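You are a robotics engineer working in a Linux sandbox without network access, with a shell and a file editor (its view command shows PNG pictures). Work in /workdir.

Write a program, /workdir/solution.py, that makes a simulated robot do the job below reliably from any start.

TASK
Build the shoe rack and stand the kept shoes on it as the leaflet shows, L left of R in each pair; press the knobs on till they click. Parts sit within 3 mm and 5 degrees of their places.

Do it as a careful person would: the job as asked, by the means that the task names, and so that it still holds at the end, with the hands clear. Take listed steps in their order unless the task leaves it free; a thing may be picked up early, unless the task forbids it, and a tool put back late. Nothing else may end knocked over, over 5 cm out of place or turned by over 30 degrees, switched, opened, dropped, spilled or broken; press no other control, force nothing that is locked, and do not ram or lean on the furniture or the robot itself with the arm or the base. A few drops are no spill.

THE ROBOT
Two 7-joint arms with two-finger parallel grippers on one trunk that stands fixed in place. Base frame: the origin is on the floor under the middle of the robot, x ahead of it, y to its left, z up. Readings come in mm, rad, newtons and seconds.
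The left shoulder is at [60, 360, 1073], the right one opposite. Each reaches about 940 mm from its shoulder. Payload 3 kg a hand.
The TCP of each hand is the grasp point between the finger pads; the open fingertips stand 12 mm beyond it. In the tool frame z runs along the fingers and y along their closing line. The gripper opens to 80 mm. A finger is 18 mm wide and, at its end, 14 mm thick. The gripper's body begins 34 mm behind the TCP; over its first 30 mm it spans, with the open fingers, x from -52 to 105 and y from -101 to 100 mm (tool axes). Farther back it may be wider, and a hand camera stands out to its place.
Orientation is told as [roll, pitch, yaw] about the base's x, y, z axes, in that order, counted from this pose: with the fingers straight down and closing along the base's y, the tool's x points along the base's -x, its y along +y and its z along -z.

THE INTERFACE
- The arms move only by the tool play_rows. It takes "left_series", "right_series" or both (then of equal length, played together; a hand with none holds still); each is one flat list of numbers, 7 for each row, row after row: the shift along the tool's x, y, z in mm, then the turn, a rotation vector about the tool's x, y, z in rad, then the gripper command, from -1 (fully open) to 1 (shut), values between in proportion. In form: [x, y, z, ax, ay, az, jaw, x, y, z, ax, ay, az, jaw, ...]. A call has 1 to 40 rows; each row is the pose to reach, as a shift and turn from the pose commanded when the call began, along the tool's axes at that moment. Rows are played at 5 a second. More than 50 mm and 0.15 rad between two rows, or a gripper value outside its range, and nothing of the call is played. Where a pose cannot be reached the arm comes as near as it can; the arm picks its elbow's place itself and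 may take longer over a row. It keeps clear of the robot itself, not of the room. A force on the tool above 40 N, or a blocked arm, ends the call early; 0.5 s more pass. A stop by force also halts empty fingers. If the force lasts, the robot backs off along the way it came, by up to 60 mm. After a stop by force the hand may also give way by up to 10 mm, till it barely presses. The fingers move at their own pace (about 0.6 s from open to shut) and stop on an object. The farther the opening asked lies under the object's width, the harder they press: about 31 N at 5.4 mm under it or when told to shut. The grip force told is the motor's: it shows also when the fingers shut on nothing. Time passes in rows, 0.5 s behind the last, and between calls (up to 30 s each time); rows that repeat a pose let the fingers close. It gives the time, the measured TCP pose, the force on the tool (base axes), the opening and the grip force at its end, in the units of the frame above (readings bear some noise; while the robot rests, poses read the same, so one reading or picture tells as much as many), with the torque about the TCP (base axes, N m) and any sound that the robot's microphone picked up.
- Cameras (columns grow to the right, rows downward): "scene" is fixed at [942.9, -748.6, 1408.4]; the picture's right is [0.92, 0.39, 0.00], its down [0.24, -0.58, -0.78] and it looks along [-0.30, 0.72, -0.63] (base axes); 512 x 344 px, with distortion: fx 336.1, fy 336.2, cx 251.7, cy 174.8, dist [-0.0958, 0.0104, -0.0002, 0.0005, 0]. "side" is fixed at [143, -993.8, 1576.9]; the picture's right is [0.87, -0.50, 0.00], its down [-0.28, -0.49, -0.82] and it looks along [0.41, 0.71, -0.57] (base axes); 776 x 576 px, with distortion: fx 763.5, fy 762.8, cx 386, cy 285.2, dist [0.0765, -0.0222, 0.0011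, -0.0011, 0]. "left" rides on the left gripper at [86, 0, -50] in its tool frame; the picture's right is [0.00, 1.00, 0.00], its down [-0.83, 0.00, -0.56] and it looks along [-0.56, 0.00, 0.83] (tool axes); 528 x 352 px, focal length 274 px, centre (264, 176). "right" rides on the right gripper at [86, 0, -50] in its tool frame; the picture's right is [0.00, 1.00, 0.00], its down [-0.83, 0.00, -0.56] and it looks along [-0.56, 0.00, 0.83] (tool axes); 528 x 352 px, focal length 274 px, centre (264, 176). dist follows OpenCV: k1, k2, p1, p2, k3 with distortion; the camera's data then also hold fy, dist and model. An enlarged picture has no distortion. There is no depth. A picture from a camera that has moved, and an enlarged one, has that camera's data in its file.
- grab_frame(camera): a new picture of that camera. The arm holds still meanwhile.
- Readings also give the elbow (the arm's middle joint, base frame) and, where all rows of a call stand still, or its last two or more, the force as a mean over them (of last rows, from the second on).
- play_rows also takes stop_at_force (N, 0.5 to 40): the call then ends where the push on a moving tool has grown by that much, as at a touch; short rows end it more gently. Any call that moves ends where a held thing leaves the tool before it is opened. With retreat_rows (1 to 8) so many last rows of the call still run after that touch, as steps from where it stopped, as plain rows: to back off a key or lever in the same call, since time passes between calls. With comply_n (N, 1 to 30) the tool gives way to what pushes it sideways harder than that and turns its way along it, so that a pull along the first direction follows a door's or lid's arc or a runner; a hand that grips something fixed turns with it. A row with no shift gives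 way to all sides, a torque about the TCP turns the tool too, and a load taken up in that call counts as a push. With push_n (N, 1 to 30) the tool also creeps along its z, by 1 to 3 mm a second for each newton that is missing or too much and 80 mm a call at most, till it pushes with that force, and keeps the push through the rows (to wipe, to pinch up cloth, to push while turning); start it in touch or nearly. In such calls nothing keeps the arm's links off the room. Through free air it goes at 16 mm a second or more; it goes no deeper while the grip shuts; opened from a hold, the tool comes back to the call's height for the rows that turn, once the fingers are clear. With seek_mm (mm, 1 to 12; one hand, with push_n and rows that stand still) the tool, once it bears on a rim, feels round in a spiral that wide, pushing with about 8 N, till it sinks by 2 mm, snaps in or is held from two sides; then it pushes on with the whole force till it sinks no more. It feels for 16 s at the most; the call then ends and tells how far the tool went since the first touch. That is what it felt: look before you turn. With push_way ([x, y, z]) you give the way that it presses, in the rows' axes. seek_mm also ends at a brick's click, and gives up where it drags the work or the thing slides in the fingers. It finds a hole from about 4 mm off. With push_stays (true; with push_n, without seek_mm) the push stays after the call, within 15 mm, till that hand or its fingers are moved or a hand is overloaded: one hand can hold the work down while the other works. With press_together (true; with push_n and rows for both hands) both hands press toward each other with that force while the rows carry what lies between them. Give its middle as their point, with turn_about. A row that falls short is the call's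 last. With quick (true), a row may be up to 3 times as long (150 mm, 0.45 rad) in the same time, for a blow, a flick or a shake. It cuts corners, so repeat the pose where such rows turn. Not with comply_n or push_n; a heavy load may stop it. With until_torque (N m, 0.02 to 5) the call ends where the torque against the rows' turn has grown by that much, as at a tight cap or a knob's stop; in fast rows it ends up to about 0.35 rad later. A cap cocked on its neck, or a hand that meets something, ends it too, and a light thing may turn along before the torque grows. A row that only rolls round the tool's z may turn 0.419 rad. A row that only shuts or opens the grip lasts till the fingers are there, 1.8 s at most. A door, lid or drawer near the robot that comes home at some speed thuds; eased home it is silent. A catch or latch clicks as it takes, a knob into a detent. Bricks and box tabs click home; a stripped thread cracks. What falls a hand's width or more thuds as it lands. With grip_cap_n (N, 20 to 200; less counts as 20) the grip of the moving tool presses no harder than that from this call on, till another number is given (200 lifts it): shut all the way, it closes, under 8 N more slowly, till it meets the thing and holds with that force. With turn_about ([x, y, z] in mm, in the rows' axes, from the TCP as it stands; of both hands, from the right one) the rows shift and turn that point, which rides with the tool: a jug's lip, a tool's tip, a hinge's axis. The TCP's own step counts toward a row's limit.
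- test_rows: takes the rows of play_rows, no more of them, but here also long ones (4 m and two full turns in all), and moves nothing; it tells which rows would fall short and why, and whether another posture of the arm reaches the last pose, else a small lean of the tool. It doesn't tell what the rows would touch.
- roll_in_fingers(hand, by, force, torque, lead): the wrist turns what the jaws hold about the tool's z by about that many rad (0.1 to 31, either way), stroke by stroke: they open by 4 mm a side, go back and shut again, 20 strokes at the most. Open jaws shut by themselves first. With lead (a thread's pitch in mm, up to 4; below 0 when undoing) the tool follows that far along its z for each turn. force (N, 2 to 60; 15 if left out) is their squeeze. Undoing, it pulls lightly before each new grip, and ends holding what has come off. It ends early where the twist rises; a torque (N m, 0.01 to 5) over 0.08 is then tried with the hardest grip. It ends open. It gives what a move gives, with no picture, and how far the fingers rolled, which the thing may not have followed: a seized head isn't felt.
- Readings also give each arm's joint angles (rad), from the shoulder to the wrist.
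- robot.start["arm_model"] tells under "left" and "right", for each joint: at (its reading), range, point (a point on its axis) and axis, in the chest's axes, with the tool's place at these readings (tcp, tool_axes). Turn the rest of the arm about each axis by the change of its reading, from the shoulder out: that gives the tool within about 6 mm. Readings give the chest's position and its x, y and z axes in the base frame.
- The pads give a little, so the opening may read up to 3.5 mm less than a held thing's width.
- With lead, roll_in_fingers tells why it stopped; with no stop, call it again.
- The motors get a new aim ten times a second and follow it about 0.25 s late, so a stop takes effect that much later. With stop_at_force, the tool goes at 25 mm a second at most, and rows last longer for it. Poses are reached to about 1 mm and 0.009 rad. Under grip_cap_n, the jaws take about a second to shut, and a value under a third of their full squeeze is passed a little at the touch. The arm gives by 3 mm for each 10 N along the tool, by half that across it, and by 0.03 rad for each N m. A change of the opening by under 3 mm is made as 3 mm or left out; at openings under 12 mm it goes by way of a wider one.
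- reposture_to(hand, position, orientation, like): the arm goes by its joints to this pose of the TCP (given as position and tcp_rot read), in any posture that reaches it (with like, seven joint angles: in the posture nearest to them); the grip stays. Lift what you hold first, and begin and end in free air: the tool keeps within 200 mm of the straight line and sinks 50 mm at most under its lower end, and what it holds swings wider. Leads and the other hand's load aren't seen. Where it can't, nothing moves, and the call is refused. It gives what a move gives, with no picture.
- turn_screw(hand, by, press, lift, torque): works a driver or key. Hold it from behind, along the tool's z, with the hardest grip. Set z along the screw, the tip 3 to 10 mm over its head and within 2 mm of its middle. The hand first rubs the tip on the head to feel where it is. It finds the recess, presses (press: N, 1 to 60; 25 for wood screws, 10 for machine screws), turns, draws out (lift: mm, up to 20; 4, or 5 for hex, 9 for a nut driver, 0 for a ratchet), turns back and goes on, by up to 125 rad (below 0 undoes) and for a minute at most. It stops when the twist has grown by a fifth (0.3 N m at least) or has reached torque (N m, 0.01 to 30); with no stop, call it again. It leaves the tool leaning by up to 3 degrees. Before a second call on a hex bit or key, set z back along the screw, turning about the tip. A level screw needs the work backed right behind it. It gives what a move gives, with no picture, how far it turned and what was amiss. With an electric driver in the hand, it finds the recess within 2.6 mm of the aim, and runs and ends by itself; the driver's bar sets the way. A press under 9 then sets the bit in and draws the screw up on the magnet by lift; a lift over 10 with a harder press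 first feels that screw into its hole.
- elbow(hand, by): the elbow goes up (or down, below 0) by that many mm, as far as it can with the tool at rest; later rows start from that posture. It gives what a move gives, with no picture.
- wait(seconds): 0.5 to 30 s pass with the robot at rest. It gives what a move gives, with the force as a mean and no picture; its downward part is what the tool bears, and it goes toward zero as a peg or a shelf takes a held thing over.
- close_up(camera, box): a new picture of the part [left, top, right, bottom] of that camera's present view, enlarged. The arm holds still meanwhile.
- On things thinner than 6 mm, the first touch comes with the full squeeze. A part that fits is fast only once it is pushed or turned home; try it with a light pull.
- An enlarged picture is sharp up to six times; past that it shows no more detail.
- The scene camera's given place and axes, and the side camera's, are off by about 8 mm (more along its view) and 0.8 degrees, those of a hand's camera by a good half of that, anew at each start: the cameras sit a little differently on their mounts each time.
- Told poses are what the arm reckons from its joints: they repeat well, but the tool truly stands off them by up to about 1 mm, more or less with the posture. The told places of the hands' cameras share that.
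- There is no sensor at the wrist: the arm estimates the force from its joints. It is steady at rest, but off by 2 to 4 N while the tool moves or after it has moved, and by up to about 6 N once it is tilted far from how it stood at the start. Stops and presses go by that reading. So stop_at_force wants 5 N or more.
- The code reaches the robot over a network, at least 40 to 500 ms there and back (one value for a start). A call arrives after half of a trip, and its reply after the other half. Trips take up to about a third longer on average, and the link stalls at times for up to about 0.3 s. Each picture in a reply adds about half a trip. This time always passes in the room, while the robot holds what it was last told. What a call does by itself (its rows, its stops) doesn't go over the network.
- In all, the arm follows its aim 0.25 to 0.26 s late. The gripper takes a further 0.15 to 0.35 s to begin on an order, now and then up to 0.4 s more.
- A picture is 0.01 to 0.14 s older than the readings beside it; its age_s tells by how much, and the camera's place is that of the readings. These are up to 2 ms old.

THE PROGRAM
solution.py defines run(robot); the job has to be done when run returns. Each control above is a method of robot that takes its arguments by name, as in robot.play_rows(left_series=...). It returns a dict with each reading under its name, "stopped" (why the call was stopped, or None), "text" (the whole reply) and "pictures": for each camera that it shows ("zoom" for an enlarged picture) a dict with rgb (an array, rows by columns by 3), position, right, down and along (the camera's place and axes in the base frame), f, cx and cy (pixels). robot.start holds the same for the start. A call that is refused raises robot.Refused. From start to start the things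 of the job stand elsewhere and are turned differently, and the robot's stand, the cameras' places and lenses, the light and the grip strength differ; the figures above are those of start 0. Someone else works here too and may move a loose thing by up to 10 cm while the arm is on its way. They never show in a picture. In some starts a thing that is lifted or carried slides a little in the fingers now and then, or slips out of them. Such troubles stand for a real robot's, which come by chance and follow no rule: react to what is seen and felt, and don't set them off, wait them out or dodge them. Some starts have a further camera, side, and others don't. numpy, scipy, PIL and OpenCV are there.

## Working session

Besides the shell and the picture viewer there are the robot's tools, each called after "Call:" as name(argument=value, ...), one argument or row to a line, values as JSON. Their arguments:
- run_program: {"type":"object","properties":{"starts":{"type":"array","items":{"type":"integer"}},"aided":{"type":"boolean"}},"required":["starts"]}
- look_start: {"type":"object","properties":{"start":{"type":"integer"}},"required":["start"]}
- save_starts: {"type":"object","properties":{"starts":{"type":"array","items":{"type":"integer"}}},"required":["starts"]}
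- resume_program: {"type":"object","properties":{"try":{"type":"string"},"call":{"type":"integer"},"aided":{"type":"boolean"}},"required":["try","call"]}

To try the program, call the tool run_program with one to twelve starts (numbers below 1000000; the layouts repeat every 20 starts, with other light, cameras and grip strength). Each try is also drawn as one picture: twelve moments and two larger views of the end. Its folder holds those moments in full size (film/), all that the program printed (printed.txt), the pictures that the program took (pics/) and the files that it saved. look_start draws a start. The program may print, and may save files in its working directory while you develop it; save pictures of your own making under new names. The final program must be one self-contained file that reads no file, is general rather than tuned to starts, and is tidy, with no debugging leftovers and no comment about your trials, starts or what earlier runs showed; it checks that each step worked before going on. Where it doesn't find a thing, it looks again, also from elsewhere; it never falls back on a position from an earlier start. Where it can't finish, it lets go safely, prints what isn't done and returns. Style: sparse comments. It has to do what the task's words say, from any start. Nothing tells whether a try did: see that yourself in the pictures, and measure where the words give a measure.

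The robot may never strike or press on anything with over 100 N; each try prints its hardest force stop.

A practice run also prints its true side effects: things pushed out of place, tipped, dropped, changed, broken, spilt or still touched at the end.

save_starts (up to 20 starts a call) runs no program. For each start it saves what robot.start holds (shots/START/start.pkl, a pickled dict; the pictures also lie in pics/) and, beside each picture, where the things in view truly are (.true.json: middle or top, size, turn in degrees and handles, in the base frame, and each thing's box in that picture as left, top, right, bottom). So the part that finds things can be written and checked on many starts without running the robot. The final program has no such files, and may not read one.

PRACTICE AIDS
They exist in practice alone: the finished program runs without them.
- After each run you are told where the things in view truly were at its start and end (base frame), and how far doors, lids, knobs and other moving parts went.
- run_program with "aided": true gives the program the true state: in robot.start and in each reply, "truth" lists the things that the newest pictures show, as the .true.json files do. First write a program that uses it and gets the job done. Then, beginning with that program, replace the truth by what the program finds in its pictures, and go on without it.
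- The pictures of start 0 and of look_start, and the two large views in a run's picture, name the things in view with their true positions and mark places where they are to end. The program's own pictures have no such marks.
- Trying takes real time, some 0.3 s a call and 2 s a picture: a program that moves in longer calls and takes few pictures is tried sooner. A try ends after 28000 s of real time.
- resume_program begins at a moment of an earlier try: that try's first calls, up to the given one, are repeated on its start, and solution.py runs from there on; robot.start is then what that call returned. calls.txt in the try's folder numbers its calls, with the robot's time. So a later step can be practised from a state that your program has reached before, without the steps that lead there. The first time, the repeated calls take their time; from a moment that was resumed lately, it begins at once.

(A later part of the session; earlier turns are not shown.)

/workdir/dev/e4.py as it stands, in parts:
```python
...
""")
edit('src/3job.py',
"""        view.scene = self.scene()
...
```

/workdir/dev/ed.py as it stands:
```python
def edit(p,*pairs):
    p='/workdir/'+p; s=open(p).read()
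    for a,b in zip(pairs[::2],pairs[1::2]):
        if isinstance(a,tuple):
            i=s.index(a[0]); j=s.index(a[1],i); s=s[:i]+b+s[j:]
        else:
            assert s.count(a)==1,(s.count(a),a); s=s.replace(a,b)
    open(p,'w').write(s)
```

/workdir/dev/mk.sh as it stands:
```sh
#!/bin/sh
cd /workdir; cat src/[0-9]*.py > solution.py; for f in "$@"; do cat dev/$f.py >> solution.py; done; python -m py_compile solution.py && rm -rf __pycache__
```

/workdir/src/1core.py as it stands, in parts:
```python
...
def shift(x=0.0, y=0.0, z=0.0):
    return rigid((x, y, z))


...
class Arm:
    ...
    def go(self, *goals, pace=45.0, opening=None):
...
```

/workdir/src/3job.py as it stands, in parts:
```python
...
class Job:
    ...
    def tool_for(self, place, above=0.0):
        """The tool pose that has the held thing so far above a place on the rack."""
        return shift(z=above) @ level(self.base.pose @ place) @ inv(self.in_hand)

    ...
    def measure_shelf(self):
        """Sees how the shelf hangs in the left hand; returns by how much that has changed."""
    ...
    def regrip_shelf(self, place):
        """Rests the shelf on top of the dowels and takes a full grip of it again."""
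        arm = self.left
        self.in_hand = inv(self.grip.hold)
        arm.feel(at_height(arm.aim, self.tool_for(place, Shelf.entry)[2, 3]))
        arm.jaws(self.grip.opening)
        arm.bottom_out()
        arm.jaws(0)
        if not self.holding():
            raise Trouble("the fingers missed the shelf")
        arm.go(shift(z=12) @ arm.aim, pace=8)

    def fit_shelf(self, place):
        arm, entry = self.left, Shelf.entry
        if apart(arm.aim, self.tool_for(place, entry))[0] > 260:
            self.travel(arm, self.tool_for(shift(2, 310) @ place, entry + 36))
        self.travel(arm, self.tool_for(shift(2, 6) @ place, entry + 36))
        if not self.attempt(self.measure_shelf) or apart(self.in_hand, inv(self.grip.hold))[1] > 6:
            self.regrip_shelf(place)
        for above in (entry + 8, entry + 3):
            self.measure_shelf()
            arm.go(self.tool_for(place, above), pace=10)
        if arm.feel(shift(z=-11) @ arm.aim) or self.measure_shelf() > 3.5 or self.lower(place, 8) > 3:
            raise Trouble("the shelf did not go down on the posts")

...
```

```bash
cd /workdir/dev; python - <<'E'
from ed import edit
edit('src/3job.py',
'''        arm.go(shift(z=12) @ arm.aim, pace=8)
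''','''        arm.go(shift(z=12) @ arm.aim, pace=8)
        self.measure_shelf()
''',
'''        for above in (entry + 8, entry + 3):
            self.measure_shelf()
            arm.go(self.tool_for(place, above), pace=10)
''','''        arm.go(self.tool_for(place, entry + 8), pace=10)
        self.measure_shelf()
        arm.go(self.tool_for(place, entry + 3), pace=10)
''')
E
./mk.sh dbg; cat x20.py drop.py
```

```text
_C=collections.Counter(); _R=[None]
def _when(J,t):
    if _R[0] is None: _R[0]=np.random.default_rng(int(J.left.mount[0,3]*1000))
    r=_R[0]
    if not on_table(t): return None
    _C[str(t)]+=1; n=_C[str(t)]
    if isinstance(t,Shelf) and n<=3:
        y=r.uniform(*[(0,150),(240,330),(160,260)][n-1]); return lambda p:p[1]<y
    if isinstance(t,Shoe) and t.kind!='boot' and n==1: return r.uniform(100,520)
_WHEN[0]=_when

# forced drops: _WHEN(job, thing) -> mm of carry after which it falls, or None
_WHEN=[lambda J,t:None]; _LEFT=[None,None]; _ji=Job.__init__; _pl=Arm.play
def _jinit(s,r): _ji(s,r); _JOB[0]=s
Job.__init__=_jinit
def _play(a,poses,**k):
    J=_JOB[0]
    if J.holder is None: _LEFT[:]=None,None
    if J.holder is a and not k:
        if _LEFT[0] is None: _LEFT[:]=J.held,_WHEN[0](J,J.held)
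        if _LEFT[1] is not None:
            d=np.cumsum([apart(p,q)[0] for p,q in zip([a.aim]+poses,poses)])
            hit=np.array([_LEFT[1](at(inv(J.base.pose)@p@J.in_hand)) for p in poses]) if callable(_LEFT[1]) else d>_LEFT[1]
            if hit.any():
                i=int(np.argmax(hit)); _LEFT[1]=None; _pl(a,poses[:i+1]); a.opening=max(a.width+6,14); _pl(a,[a.aim]*4); h=a.reply.get('heard'); a.opening=0; _pl(a,[shift(z=8)@a.aim]*4)
                _log('PRINT DROP',J.held,at(inv(J.base.pose)@a.pose@J.in_hand),a.width,h)
                return 'the held thing left the tool'
            if not callable(_LEFT[1]): _LEFT[1]-=d[-1]
    return _pl(a,poses,**k)
Arm.play=_play
```

Call:
run_program(
  starts=[86,90,91,93,94,95,96,97,98,99],
  aided=true,
)

```text
start 86: the program ran to its end; ended at 948 s after 448 calls; force stops 0; side effects: none; picture: runs/028_start86/film.png
truly, at the start (base frame, mm): shoe rack base middle [586.0, 100.0, 757.0], turned -91.0 degrees; slatted rack shelf middle [521.0, 492.0, 751.0], turned -100.0 degrees; rack post middle [417.0, 333.0, 823.0], turned -94.0 degrees; rack post middle [492.0, 329.0, 823.0], turned -94.0 degrees; rack post middle [567.0, 324.0, 823.0], turned -94.0 degrees; rack post middle [642.0, 319.0, 823.0], turned -94.0 degrees; toddler boot middle [587.0, -299.0, 784.0], turned -88.0 degrees; toddler boot middle [430.0, -128.0, 784.0], turned -95.0 degrees; toddler strap shoe middle [427.0, -212.0, 767.0], turned -89.0 degrees; toddler strap shoe middle [592.0, -132.0, 767.0], turned -94.0 degrees; toddler trainer middle [425.0, -294.0, 774.0], turned -96.0 degrees; toddler trainer middle [589.0, -215.0, 774.0], turned -90.0 degrees; rack knob middle [430.0, 200.0, 756.0], turned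 81.0 degrees; rack knob middle [422.0, 146.0, 756.0], turned 81.0 degrees; rack knob middle [414.0, 93.0, 756.0], turned 81.0 degrees; rack knob middle [405.0, 40.0, 756.0], turned 81.0 degrees
truly, at the end (base frame, mm): shoe rack base middle [586.0, 100.0, 757.0], turned -91.0 degrees; slatted rack shelf middle [586.0, 100.0, 890.0], turned 179.0 degrees; rack post middle [651.0, -49.0, 835.0], turned -91.0 degrees; rack post middle [656.0, 245.0, 835.0], turned -91.0 degrees; rack post middle [515.0, -46.0, 835.0], turned -92.0 degrees; rack post middle [521.0, 248.0, 835.0], turned -91.0 degrees; toddler boot middle [588.0, 131.0, 801.0], turned -91.0 degrees; toddler boot middle [586.0, 67.0, 801.0], turned -91.0 degrees; toddler strap shoe middle [588.0, 197.0, 911.0], turned -90.0 degrees; toddler strap shoe middle [586.0, 135.0, 911.0], turned -90.0 degrees; toddler trainer middle [585.0, 65.0, 918.0], turned -91.0 degrees; toddler trainer middle [583.0, 1.0, 918.0], turned -91.0 degrees; rack knob middle [656.0, 245.0, 914.0], turned -3.0 degrees; rack knob middle [521.0, 248.0, 914.0], turned 41.0 degrees; rack knob middle [515.0, -46.0, 914.0], turned 15.0 degrees; rack knob middle [651.0, -49.0, 914.0], turned 22.0 degrees

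start 90: the program ran to its end; ended at 962 s after 444 calls; force stops 0; side effects: none; picture: runs/028_start90/film.png
truly, at the start (base frame, mm): shoe rack base middle [705.0, 48.0, 757.0], turned -90.0 degrees; slatted rack shelf middle [648.0, 498.0, 751.0], turned -15.0 degrees; rack post middle [560.0, 262.0, 823.0], turned -88.0 degrees; rack post middle [635.0, 264.0, 823.0], turned -88.0 degrees; rack post middle [710.0, 266.0, 823.0], turned -88.0 degrees; rack post middle [785.0, 268.0, 823.0], turned -88.0 degrees; toddler boot middle [739.0, -353.0, 784.0], turned -86.0 degrees; toddler boot middle [577.0, -186.0, 784.0], turned -93.0 degrees; toddler strap shoe middle [577.0, -270.0, 767.0], turned -87.0 degrees; toddler strap shoe middle [739.0, -186.0, 767.0], turned -92.0 degrees; toddler trainer middle [577.0, -353.0, 774.0], turned -94.0 degrees; toddler trainer middle [739.0, -269.0, 774.0], turned -88.0 degrees; rack knob middle [529.0, 84.0, 756.0], turned 92.0 degrees; rack knob middle [531.0, 30.0, 756.0], turned 92.0 degrees; rack knob middle [532.0, -24.0, 756.0], turned 92.0 degrees; rack knob middle [534.0, -78.0, 756.0], turned 92.0 degrees
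truly, at the end (base frame, mm): shoe rack base middle [705.0, 48.0, 757.0], turned -90.0 degrees; slatted rack shelf middle [705.0, 48.0, 890.0], turned -1.0 degrees; rack post middle [772.0, -100.0, 835.0], turned -91.0 degrees; rack post middle [636.0, -99.0, 835.0], turned -90.0 degrees; rack post middle [638.0, 195.0, 835.0], turned -90.0 degrees; toddler boot middle [704.0, 79.0, 801.0], turned -90.0 degrees; toddler boot middle [705.0, 15.0, 801.0], turned -91.0 degrees; toddler strap shoe middle [704.0, 146.0, 911.0], turned -91.0 degrees; toddler strap shoe middle [703.0, 84.0, 911.0], turned -90.0 degrees; toddler trainer middle [704.0, 11.0, 918.0], turned -90.0 degrees; toddler trainer middle [703.0, -52.0, 918.0], turned -91.0 degrees; rack knob middle [774.0, 194.0, 914.0], turned 68.0 degrees; rack knob middle [638.0, 195.0, 914.0], turned 63.0 degrees; rack knob middle [636.0, -99.0, 914.0], turned 31.0 degrees; rack knob middle [772.0, -100.0, 914.0], turned 113.0 degrees; white power plug middle [519.0, -643.0, 758.0], turned 0.0 degrees

start 91: the program ran to its end; ended at 847 s after 378 calls; force stops 0; side effects: none; picture: runs/028_start91/film.png
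truly, at the start (base frame, mm): shoe rack base middle [623.0, -57.0, 757.0], turned -96.0 degrees; slatted rack shelf middle [578.0, 340.0, 751.0], turned 98.0 degrees; rack post middle [438.0, 183.0, 823.0], turned -88.0 degrees; rack post middle [513.0, 186.0, 823.0], turned -88.0 degrees; rack post middle [588.0, 189.0, 823.0], turned -88.0 degrees; rack post middle [663.0, 193.0, 823.0], turned -88.0 degrees; toddler boot middle [626.0, -457.0, 784.0], turned -86.0 degrees; toddler boot middle [465.0, -289.0, 784.0], turned -93.0 degrees; toddler strap shoe middle [465.0, -373.0, 767.0], turned -87.0 degrees; toddler strap shoe middle [627.0, -290.0, 767.0], turned -92.0 degrees; toddler trainer middle [464.0, -456.0, 774.0], turned -94.0 degrees; toddler trainer middle [627.0, -373.0, 774.0], turned -88.0 degrees; rack knob middle [434.0, 15.0, 756.0], turned 88.0 degrees; rack knob middle [432.0, -39.0, 756.0], turned 88.0 degrees; rack knob middle [431.0, -93.0, 756.0], turned 88.0 degrees; rack knob middle [429.0, -147.0, 756.0], turned 88.0 degrees
truly, at the end (base frame, mm): shoe rack base middle [623.0, -57.0, 757.0], turned -96.0 degrees; slatted rack shelf middle [622.0, -57.0, 890.0], turned -5.0 degrees; rack post middle [676.0, -210.0, 835.0], turned -95.0 degrees; rack post middle [705.0, 83.0, 835.0], turned -95.0 degrees; rack post middle [541.0, -196.0, 835.0], turned -96.0 degrees; rack post middle [570.0, 96.0, 835.0], turned -96.0 degrees; toddler boot middle [626.0, -25.0, 801.0], turned -95.0 degrees; toddler boot middle [620.0, -89.0, 801.0], turned -96.0 degrees; toddler strap shoe middle [631.0, 42.0, 911.0], turned -96.0 degrees; toddler strap shoe middle [627.0, -23.0, 911.0], turned -96.0 degrees; toddler trainer middle [619.0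, -92.0, 918.0], turned -95.0 degrees; toddler trainer middle [613.0, -155.0, 918.0], turned -96.0 degrees; rack knob middle [705.0, 83.0, 914.0], turned 115.0 degrees; rack knob middle [570.0, 96.0, 914.0], turned 79.0 degrees; rack knob middle [541.0, -196.0, 914.0], turned 23.0 degrees; rack knob middle [676.0, -210.0, 914.0], turned 106.0 degrees

start 93: the program ran to its end; ended at 982 s after 458 calls; force stops 0; side effects: none; picture: runs/028_start93/film.png
truly, at the start (base frame, mm): shoe rack base middle [703.0, 109.0, 757.0], turned -94.0 degrees; slatted rack shelf middle [700.0, 513.0, 751.0], turned -86.0 degrees; rack post middle [560.0, 325.0, 823.0], turned -92.0 degrees; rack post middle [635.0, 322.0, 823.0], turned -92.0 degrees; rack post middle [709.0, 320.0, 823.0], turned -92.0 degrees; rack post middle [784.0, 317.0, 823.0], turned -92.0 degrees; toddler boot middle [727.0, -303.0, 784.0], turned -85.0 degrees; toddler boot middle [563.0, -139.0, 784.0], turned -92.0 degrees; toddler strap shoe middle [564.0, -223.0, 767.0], turned -86.0 degrees; toddler strap shoe middle [725.0, -137.0, 767.0], turned -91.0 degrees; toddler trainer middle [565.0, -306.0, 774.0], turned -93.0 degrees; toddler trainer middle [726.0, -219.0, 774.0], turned -87.0 degrees; rack knob middle [523.0, 181.0, 756.0], turned 87.0 degrees; rack knob middle [521.0, 127.0, 756.0], turned 87.0 degrees; rack knob middle [518.0, 73.0, 756.0], turned 87.0 degrees; rack knob middle [515.0, 19.0, 756.0], turned 87.0 degrees
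truly, at the end (base frame, mm): shoe rack base middle [703.0, 109.0, 757.0], turned -94.0 degrees; slatted rack shelf middle [704.0, 109.0, 890.0], turned 176.0 degrees; rack post middle [760.0, -43.0, 835.0], turned -94.0 degrees; rack post middle [782.0, 250.0, 835.0], turned -95.0 degrees; rack post middle [625.0, -33.0, 835.0], turned -95.0 degrees; rack post middle [647.0, 260.0, 835.0], turned -93.0 degrees; toddler boot middle [706.0, 140.0, 801.0], turned -92.0 degrees; toddler boot middle [701.0, 75.0, 801.0], turned -95.0 degrees; toddler strap shoe middle [711.0, 206.0, 911.0], turned -94.0 degrees; toddler strap shoe middle [705.0, 143.0, 911.0], turned -94.0 degrees; toddler trainer middle [700.0, 72.0, 918.0], turned -94.0 degrees; toddler trainer middle [696.0, 10.0, 918.0], turned -95.0 degrees; rack knob middle [782.0, 250.0, 914.0], turned 86.0 degrees; rack knob middle [647.0, 260.0, 914.0], turned 81.0 degrees; rack knob middle [625.0, -33.0, 914.0], turned 36.0 degrees; rack knob middle [760.0, -43.0, 914.0], turned 109.0 degrees

start 94: the program ran to its end; ended at 784 s after 367 calls; force stops 0; side effects: none; picture: runs/028_start94/film.png
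truly, at the start (base frame, mm): shoe rack base middle [604.0, 9.0, 757.0], turned -92.0 degrees; slatted rack shelf middle [554.0, 446.0, 751.0], turned 3.0 degrees; rack post middle [465.0, 237.0, 823.0], turned -93.0 degrees; rack post middle [539.0, 233.0, 823.0], turned -93.0 degrees; rack post middle [614.0, 230.0, 823.0], turned -93.0 degrees; rack post middle [689.0, 226.0, 823.0], turned -93.0 degrees; toddler boot middle [636.0, -401.0, 784.0], turned -84.0 degrees; toddler boot middle [468.0, -240.0, 784.0], turned -91.0 degrees; toddler strap shoe middle [471.0, -324.0, 767.0], turned -85.0 degrees; toddler strap shoe middle [630.0, -234.0, 767.0], turned -90.0 degrees; toddler trainer middle [474.0, -407.0, 774.0], turned -92.0 degrees; toddler trainer middle [633.0, -317.0, 774.0], turned -86.0 degrees; rack knob middle [444.0, 60.0, 756.0], turned 82.0 degrees; rack knob middle [436.0, 7.0, 756.0], turned 82.0 degrees; rack knob middle [429.0, -47.0, 756.0], turned 82.0 degrees; rack knob middle [421.0, -100.0, 756.0], turned 82.0 degrees
truly, at the end (base frame, mm): shoe rack base middle [604.0, 9.0, 757.0], turned -92.0 degrees; slatted rack shelf middle [604.0, 10.0, 890.0], turned -2.0 degrees; rack post middle [666.0, -141.0, 835.0], turned -92.0 degrees; rack post middle [678.0, 153.0, 835.0], turned -92.0 degrees; rack post middle [530.0, -135.0, 835.0], turned -91.0 degrees; rack post middle [542.0, 159.0, 835.0], turned -92.0 degrees; toddler boot middle [605.0, 41.0, 801.0], turned -91.0 degrees; toddler boot middle [602.0, -23.0, 801.0], turned -92.0 degrees; toddler strap shoe middle [608.0, 108.0, 911.0], turned -93.0 degrees; toddler strap shoe middle [606.0, 43.0, 911.0], turned -91.0 degrees; toddler trainer middle [601.0, -26.0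, 918.0], turned -92.0 degrees; toddler trainer middle [599.0, -90.0, 918.0], turned -93.0 degrees; rack knob middle [678.0, 153.0, 914.0], turned 54.0 degrees; rack knob middle [542.0, 159.0, 914.0], turned 143.0 degrees; rack knob middle [530.0, -135.0, 914.0], turned 109.0 degrees; rack knob middle [666.0, -141.0, 914.0], turned 108.0 degrees

start 95: the program ran to its end; ended at 861 s after 404 calls; force stops 0; side effects: none; picture: runs/028_start95/film.png
truly, at the start (base frame, mm): shoe rack base middle [696.0, 69.0, 757.0], turned -91.0 degrees; slatted rack shelf middle [700.0, 445.0, 751.0], turned 98.0 degrees; rack post middle [563.0, 274.0, 823.0], turned -89.0 degrees; rack post middle [638.0, 276.0, 823.0], turned -89.0 degrees; rack post middle [713.0, 277.0, 823.0], turned -89.0 degrees; rack post middle [788.0, 279.0, 823.0], turned -89.0 degrees; toddler boot middle [723.0, -354.0, 784.0], turned -88.0 degrees; toddler boot middle [566.0, -182.0, 784.0], turned -95.0 degrees; toddler strap shoe middle [563.0, -266.0, 767.0], turned -89.0 degrees; toddler strap shoe middle [728.0, -187.0, 767.0], turned -94.0 degrees; toddler trainer middle [561.0, -349.0, 774.0], turned -96.0 degrees; toddler trainer middle [725.0, -270.0, 774.0], turned -90.0 degrees; rack knob middle [528.0, 137.0, 756.0], turned 96.0 degrees; rack knob middle [534.0, 84.0, 756.0], turned 96.0 degrees; rack knob middle [540.0, 30.0, 756.0], turned 96.0 degrees; rack knob middle [546.0, -24.0, 756.0], turned 96.0 degrees
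truly, at the end (base frame, mm): shoe rack base middle [696.0, 69.0, 757.0], turned -91.0 degrees; slatted rack shelf middle [696.0, 68.0, 890.0], turned -1.0 degrees; rack post middle [762.0, -79.0, 835.0], turned -91.0 degrees; rack post middle [765.0, 215.0, 835.0], turned -91.0 degrees; rack post middle [626.0, -78.0, 835.0], turned -91.0 degrees; rack post middle [630.0, 216.0, 835.0], turned -91.0 degrees; toddler boot middle [696.0, 100.0, 801.0], turned -89.0 degrees; toddler boot middle [695.0, 35.0, 801.0], turned -91.0 degrees; toddler strap shoe middle [696.0, 166.0, 911.0], turned -91.0 degrees; toddler strap shoe middle [694.0, 103.0, 911.0], turned -89.0 degrees; toddler trainer middle [694.0, 33.0, 918.0], turned -90.0 degrees; toddler trainer middle [693.0, -30.0, 918.0], turned -91.0 degrees; rack knob middle [765.0, 215.0, 914.0], turned 68.0 degrees; rack knob middle [630.0, 216.0, 914.0], turned 65.0 degrees; rack knob middle [626.0, -78.0, 914.0], turned 33.0 degrees; rack knob middle [762.0, -79.0, 914.0], turned 125.0 degrees

start 96: the program ran to its end; ended at 804 s after 376 calls; force stops 0; side effects: none; picture: runs/028_start96/film.png
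truly, at the start (base frame, mm): shoe rack base middle [551.0, 149.0, 757.0], turned -88.0 degrees; slatted rack shelf middle [476.0, 546.0, 751.0], turned 101.0 degrees; rack post middle [380.0, 369.0, 823.0], turned -90.0 degrees; rack post middle [455.0, 369.0, 823.0], turned -90.0 degrees; rack post middle [530.0, 369.0, 823.0], turned -90.0 degrees; rack post middle [605.0, 369.0, 823.0], turned -90.0 degrees; toddler boot middle [579.0, -250.0, 784.0], turned -84.0 degrees; toddler boot middle [411.0, -90.0, 784.0], turned -91.0 degrees; toddler strap shoe middle [414.0, -173.0, 767.0], turned -85.0 degrees; toddler strap shoe middle [573.0, -83.0, 767.0], turned -90.0 degrees; toddler trainer middle [417.0, -256.0, 774.0], turned -92.0 degrees; toddler trainer middle [576.0, -166.0, 774.0], turned -86.0 degrees; rack knob middle [367.0, 226.0, 756.0], turned 92.0 degrees; rack knob middle [370.0, 172.0, 756.0], turned 92.0 degrees; rack knob middle [372.0, 118.0, 756.0], turned 92.0 degrees; rack knob middle [374.0, 64.0, 756.0], turned 92.0 degrees
truly, at the end (base frame, mm): shoe rack base middle [551.0, 149.0, 757.0], turned -88.0 degrees; slatted rack shelf middle [551.0, 149.0, 890.0], turned 2.0 degrees; rack post middle [624.0, 4.0, 835.0], turned -88.0 degrees; rack post middle [615.0, 298.0, 835.0], turned -88.0 degrees; rack post middle [488.0, -1.0, 835.0], turned -178.0 degrees; rack post middle [479.0, 293.0, 835.0], turned -88.0 degrees; toddler boot middle [551.0, 180.0, 801.0], turned -87.0 degrees; toddler boot middle [552.0, 115.0, 801.0], turned -89.0 degrees; toddler strap shoe middle [549.0, 246.0, 911.0], turned -89.0 degrees; toddler strap shoe middle [549.0, 183.0, 911.0], turned -88.0 degrees; toddler trainer middle [551.0, 114.0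, 918.0], turned -88.0 degrees; toddler trainer middle [554.0, 50.0, 918.0], turned -89.0 degrees; rack knob middle [615.0, 298.0, 914.0], turned 66.0 degrees; rack knob middle [479.0, 293.0, 914.0], turned 62.0 degrees; rack knob middle [488.0, -1.0, 914.0], turned 33.0 degrees; rack knob middle [624.0, 4.0, 914.0], turned 34.0 degrees

start 97: the program ran to its end; ended at 840 s after 394 calls; force stops 0; side effects: none; picture: runs/028_start97/film.png
truly, at the start (base frame, mm): shoe rack base middle [558.0, -1.0, 757.0], turned -86.0 degrees; slatted rack shelf middle [517.0, 445.0, 751.0], turned -47.0 degrees; rack post middle [409.0, 216.0, 823.0], turned -86.0 degrees; rack post middle [484.0, 221.0, 823.0], turned -86.0 degrees; rack post middle [559.0, 226.0, 823.0], turned -86.0 degrees; rack post middle [634.0, 231.0, 823.0], turned -86.0 degrees; toddler boot middle [565.0, -401.0, 784.0], turned -86.0 degrees; toddler boot middle [404.0, -234.0, 784.0], turned -93.0 degrees; toddler strap shoe middle [403.0, -317.0, 767.0], turned -87.0 degrees; toddler strap shoe middle [566.0, -234.0, 767.0], turned -92.0 degrees; toddler trainer middle [403.0, -401.0, 774.0], turned -94.0 degrees; toddler trainer middle [565.0, -317.0, 774.0], turned -88.0 degrees; rack knob middle [378.0, 90.0, 756.0], turned 96.0 degrees; rack knob middle [384.0, 36.0, 756.0], turned 96.0 degrees; rack knob middle [390.0, -17.0, 756.0], turned 96.0 degrees; rack knob middle [396.0, -71.0, 756.0], turned 96.0 degrees
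truly, at the end (base frame, mm): shoe rack base middle [558.0, -1.0, 757.0], turned -86.0 degrees; slatted rack shelf middle [558.0, -1.0, 890.0], turned -176.0 degrees; rack post middle [635.0, -143.0, 835.0], turned -87.0 degrees; rack post middle [617.0, 150.0, 835.0], turned -86.0 degrees; rack post middle [499.0, -151.0, 835.0], turned -86.0 degrees; rack post middle [481.0, 142.0, 835.0], turned -86.0 degrees; toddler boot middle [556.0, 30.0, 801.0], turned -85.0 degrees; toddler boot middle [559.0, -33.0, 801.0], turned -87.0 degrees; toddler strap shoe middle [551.0, 96.0, 911.0], turned -86.0 degrees; toddler strap shoe middle [554.0, 35.0, 911.0], turned -87.0 degrees; toddler trainer middle [560.0, -35.0, 918.0], turned -86.0 degrees; toddler trainer middle [564.0, -98.0, 918.0], turned -87.0 degrees; rack knob middle [617.0, 150.0, 914.0], turned 73.0 degrees; rack knob middle [481.0, 141.0, 914.0], turned 40.0 degrees; rack knob middle [499.0, -152.0, 914.0], turned 141.0 degrees; rack knob middle [635.0, -143.0, 914.0], turned 132.0 degrees

start 98: the program ran to its end; ended at 862 s after 371 calls; force stops 0; side effects: none; picture: runs/028_start98/film.png
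truly, at the start (base frame, mm): shoe rack base middle [556.0, 103.0, 757.0], turned -89.0 degrees; slatted rack shelf middle [575.0, 485.0, 751.0], turned -86.0 degrees; rack post middle [415.0, 328.0, 823.0], turned -90.0 degrees; rack post middle [490.0, 328.0, 823.0], turned -90.0 degrees; rack post middle [565.0, 328.0, 823.0], turned -90.0 degrees; rack post middle [640.0, 328.0, 823.0], turned -90.0 degrees; toddler boot middle [577.0, -294.0, 784.0], turned -87.0 degrees; toddler boot middle [417.0, -125.0, 784.0], turned -94.0 degrees; toddler strap shoe middle [416.0, -209.0, 767.0], turned -88.0 degrees; toddler strap shoe middle [579.0, -127.0, 767.0], turned -93.0 degrees; toddler trainer middle [415.0, -292.0, 774.0], turned -95.0 degrees; toddler trainer middle [578.0, -210.0, 774.0], turned -89.0 degrees; rack knob middle [408.0, 194.0, 756.0], turned 86.0 degrees; rack knob middle [405.0, 140.0, 756.0], turned 86.0 degrees; rack knob middle [401.0, 86.0, 756.0], turned 86.0 degrees; rack knob middle [398.0, 33.0, 756.0], turned 86.0 degrees
truly, at the end (base frame, mm): shoe rack base middle [556.0, 102.0, 757.0], turned -89.0 degrees; slatted rack shelf middle [555.0, 102.0, 890.0], turned -179.0 degrees; rack post middle [622.0, 250.0, 835.0], turned -90.0 degrees; rack post middle [490.0, -46.0, 835.0], turned -89.0 degrees; rack post middle [486.0, 248.0, 835.0], turned -90.0 degrees; toddler boot middle [555.0, 134.0, 801.0], turned -87.0 degrees; toddler boot middle [556.0, 69.0, 801.0], turned -90.0 degrees; toddler strap shoe middle [554.0, 200.0, 911.0], turned -89.0 degrees; toddler strap shoe middle [554.0, 137.0, 911.0], turned -90.0 degrees; toddler trainer middle [556.0, 67.0, 918.0], turned -90.0 degrees; toddler trainer middle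 [557.0, 4.0, 918.0], turned -90.0 degrees; rack knob middle [622.0, 250.0, 914.0], turned 27.0 degrees; rack knob middle [486.0, 248.0, 914.0], turned 25.0 degrees; rack knob middle [490.0, -46.0, 914.0], turned 12.0 degrees; rack knob middle [625.0, -44.0, 914.0], turned 60.0 degrees; black power plug middle [465.0, -543.0, 758.0], turned 0.0 degrees

start 99: the program ran to its end; ended at 832 s after 395 calls; force stops 0; side effects: none; picture: runs/028_start99/film.png
truly, at the start (base frame, mm): shoe rack base middle [744.0, -44.0, 757.0], turned -87.0 degrees; slatted rack shelf middle [756.0, 379.0, 751.0], turned -81.0 degrees; rack post middle [577.0, 166.0, 823.0], turned -86.0 degrees; rack post middle [651.0, 172.0, 823.0], turned -86.0 degrees; rack post middle [726.0, 177.0, 823.0], turned -86.0 degrees; rack post middle [801.0, 183.0, 823.0], turned -86.0 degrees; toddler boot middle [782.0, -448.0, 784.0], turned -86.0 degrees; toddler boot middle [620.0, -281.0, 784.0], turned -93.0 degrees; toddler strap shoe middle [620.0, -365.0, 767.0], turned -87.0 degrees; toddler strap shoe middle [784.0, -263.0, 767.0], turned -96.0 degrees; toddler trainer middle [620.0, -448.0, 774.0], turned -94.0 degrees; toddler trainer middle [782.0, -364.0, 774.0], turned -88.0 degrees; rack knob middle [581.0, 23.0, 756.0], turned 83.0 degrees; rack knob middle [574.0, -31.0, 756.0], turned 83.0 degrees; rack knob middle [568.0, -84.0, 756.0], turned 83.0 degrees; rack knob middle [562.0, -138.0, 756.0], turned 83.0 degrees
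truly, at the end (base frame, mm): shoe rack base middle [744.0, -44.0, 757.0], turned -87.0 degrees; slatted rack shelf middle [744.0, -44.0, 890.0], turned -177.0 degrees; rack post middle [820.0, -187.0, 835.0], turned -177.0 degrees; rack post middle [804.0, 106.0, 835.0], turned 4.0 degrees; rack post middle [685.0, -195.0, 835.0], turned -177.0 degrees; rack post middle [668.0, 98.0, 835.0], turned -86.0 degrees; toddler boot middle [742.0, -13.0, 801.0], turned -86.0 degrees; toddler boot middle [746.0, -78.0, 801.0], turned -87.0 degrees; toddler strap shoe middle [738.0, 53.0, 911.0], turned -87.0 degrees; toddler strap shoe middle [740.0, -8.0, 911.0], turned -87.0 degrees; toddler trainer middle [746.0, -80.0, 918.0], turned -86.0 degrees; toddler trainer middle [749.0, -142.0, 918.0], turned -87.0 degrees; rack knob middle [804.0, 106.0, 914.0], turned 61.0 degrees; rack knob middle [668.0, 98.0, 914.0], turned 62.0 degrees; rack knob middle [685.0, -195.0, 914.0], turned 120.0 degrees; rack knob middle [820.0, -187.0, 914.0], turned 54.0 degrees
```

```bash
cd /workdir && dev/pr 028 2>&1 | head -120; ls runs | tail -15
```

```text
86: 233 shelf's holes are not in sight;
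90: 180 OUT;
91: 29 base was not seen in one place from all sides;
93: 339 fingers met something over strap shoe R; 414 OUT;
94:
95:
96:
97:
98:
99:
024_start89
024_start90
026_start44
027_start87
028_start86
028_start90
028_start91
028_start93
028_start94
028_start95
028_start96
028_start97
028_start98
028_start99
fk
```

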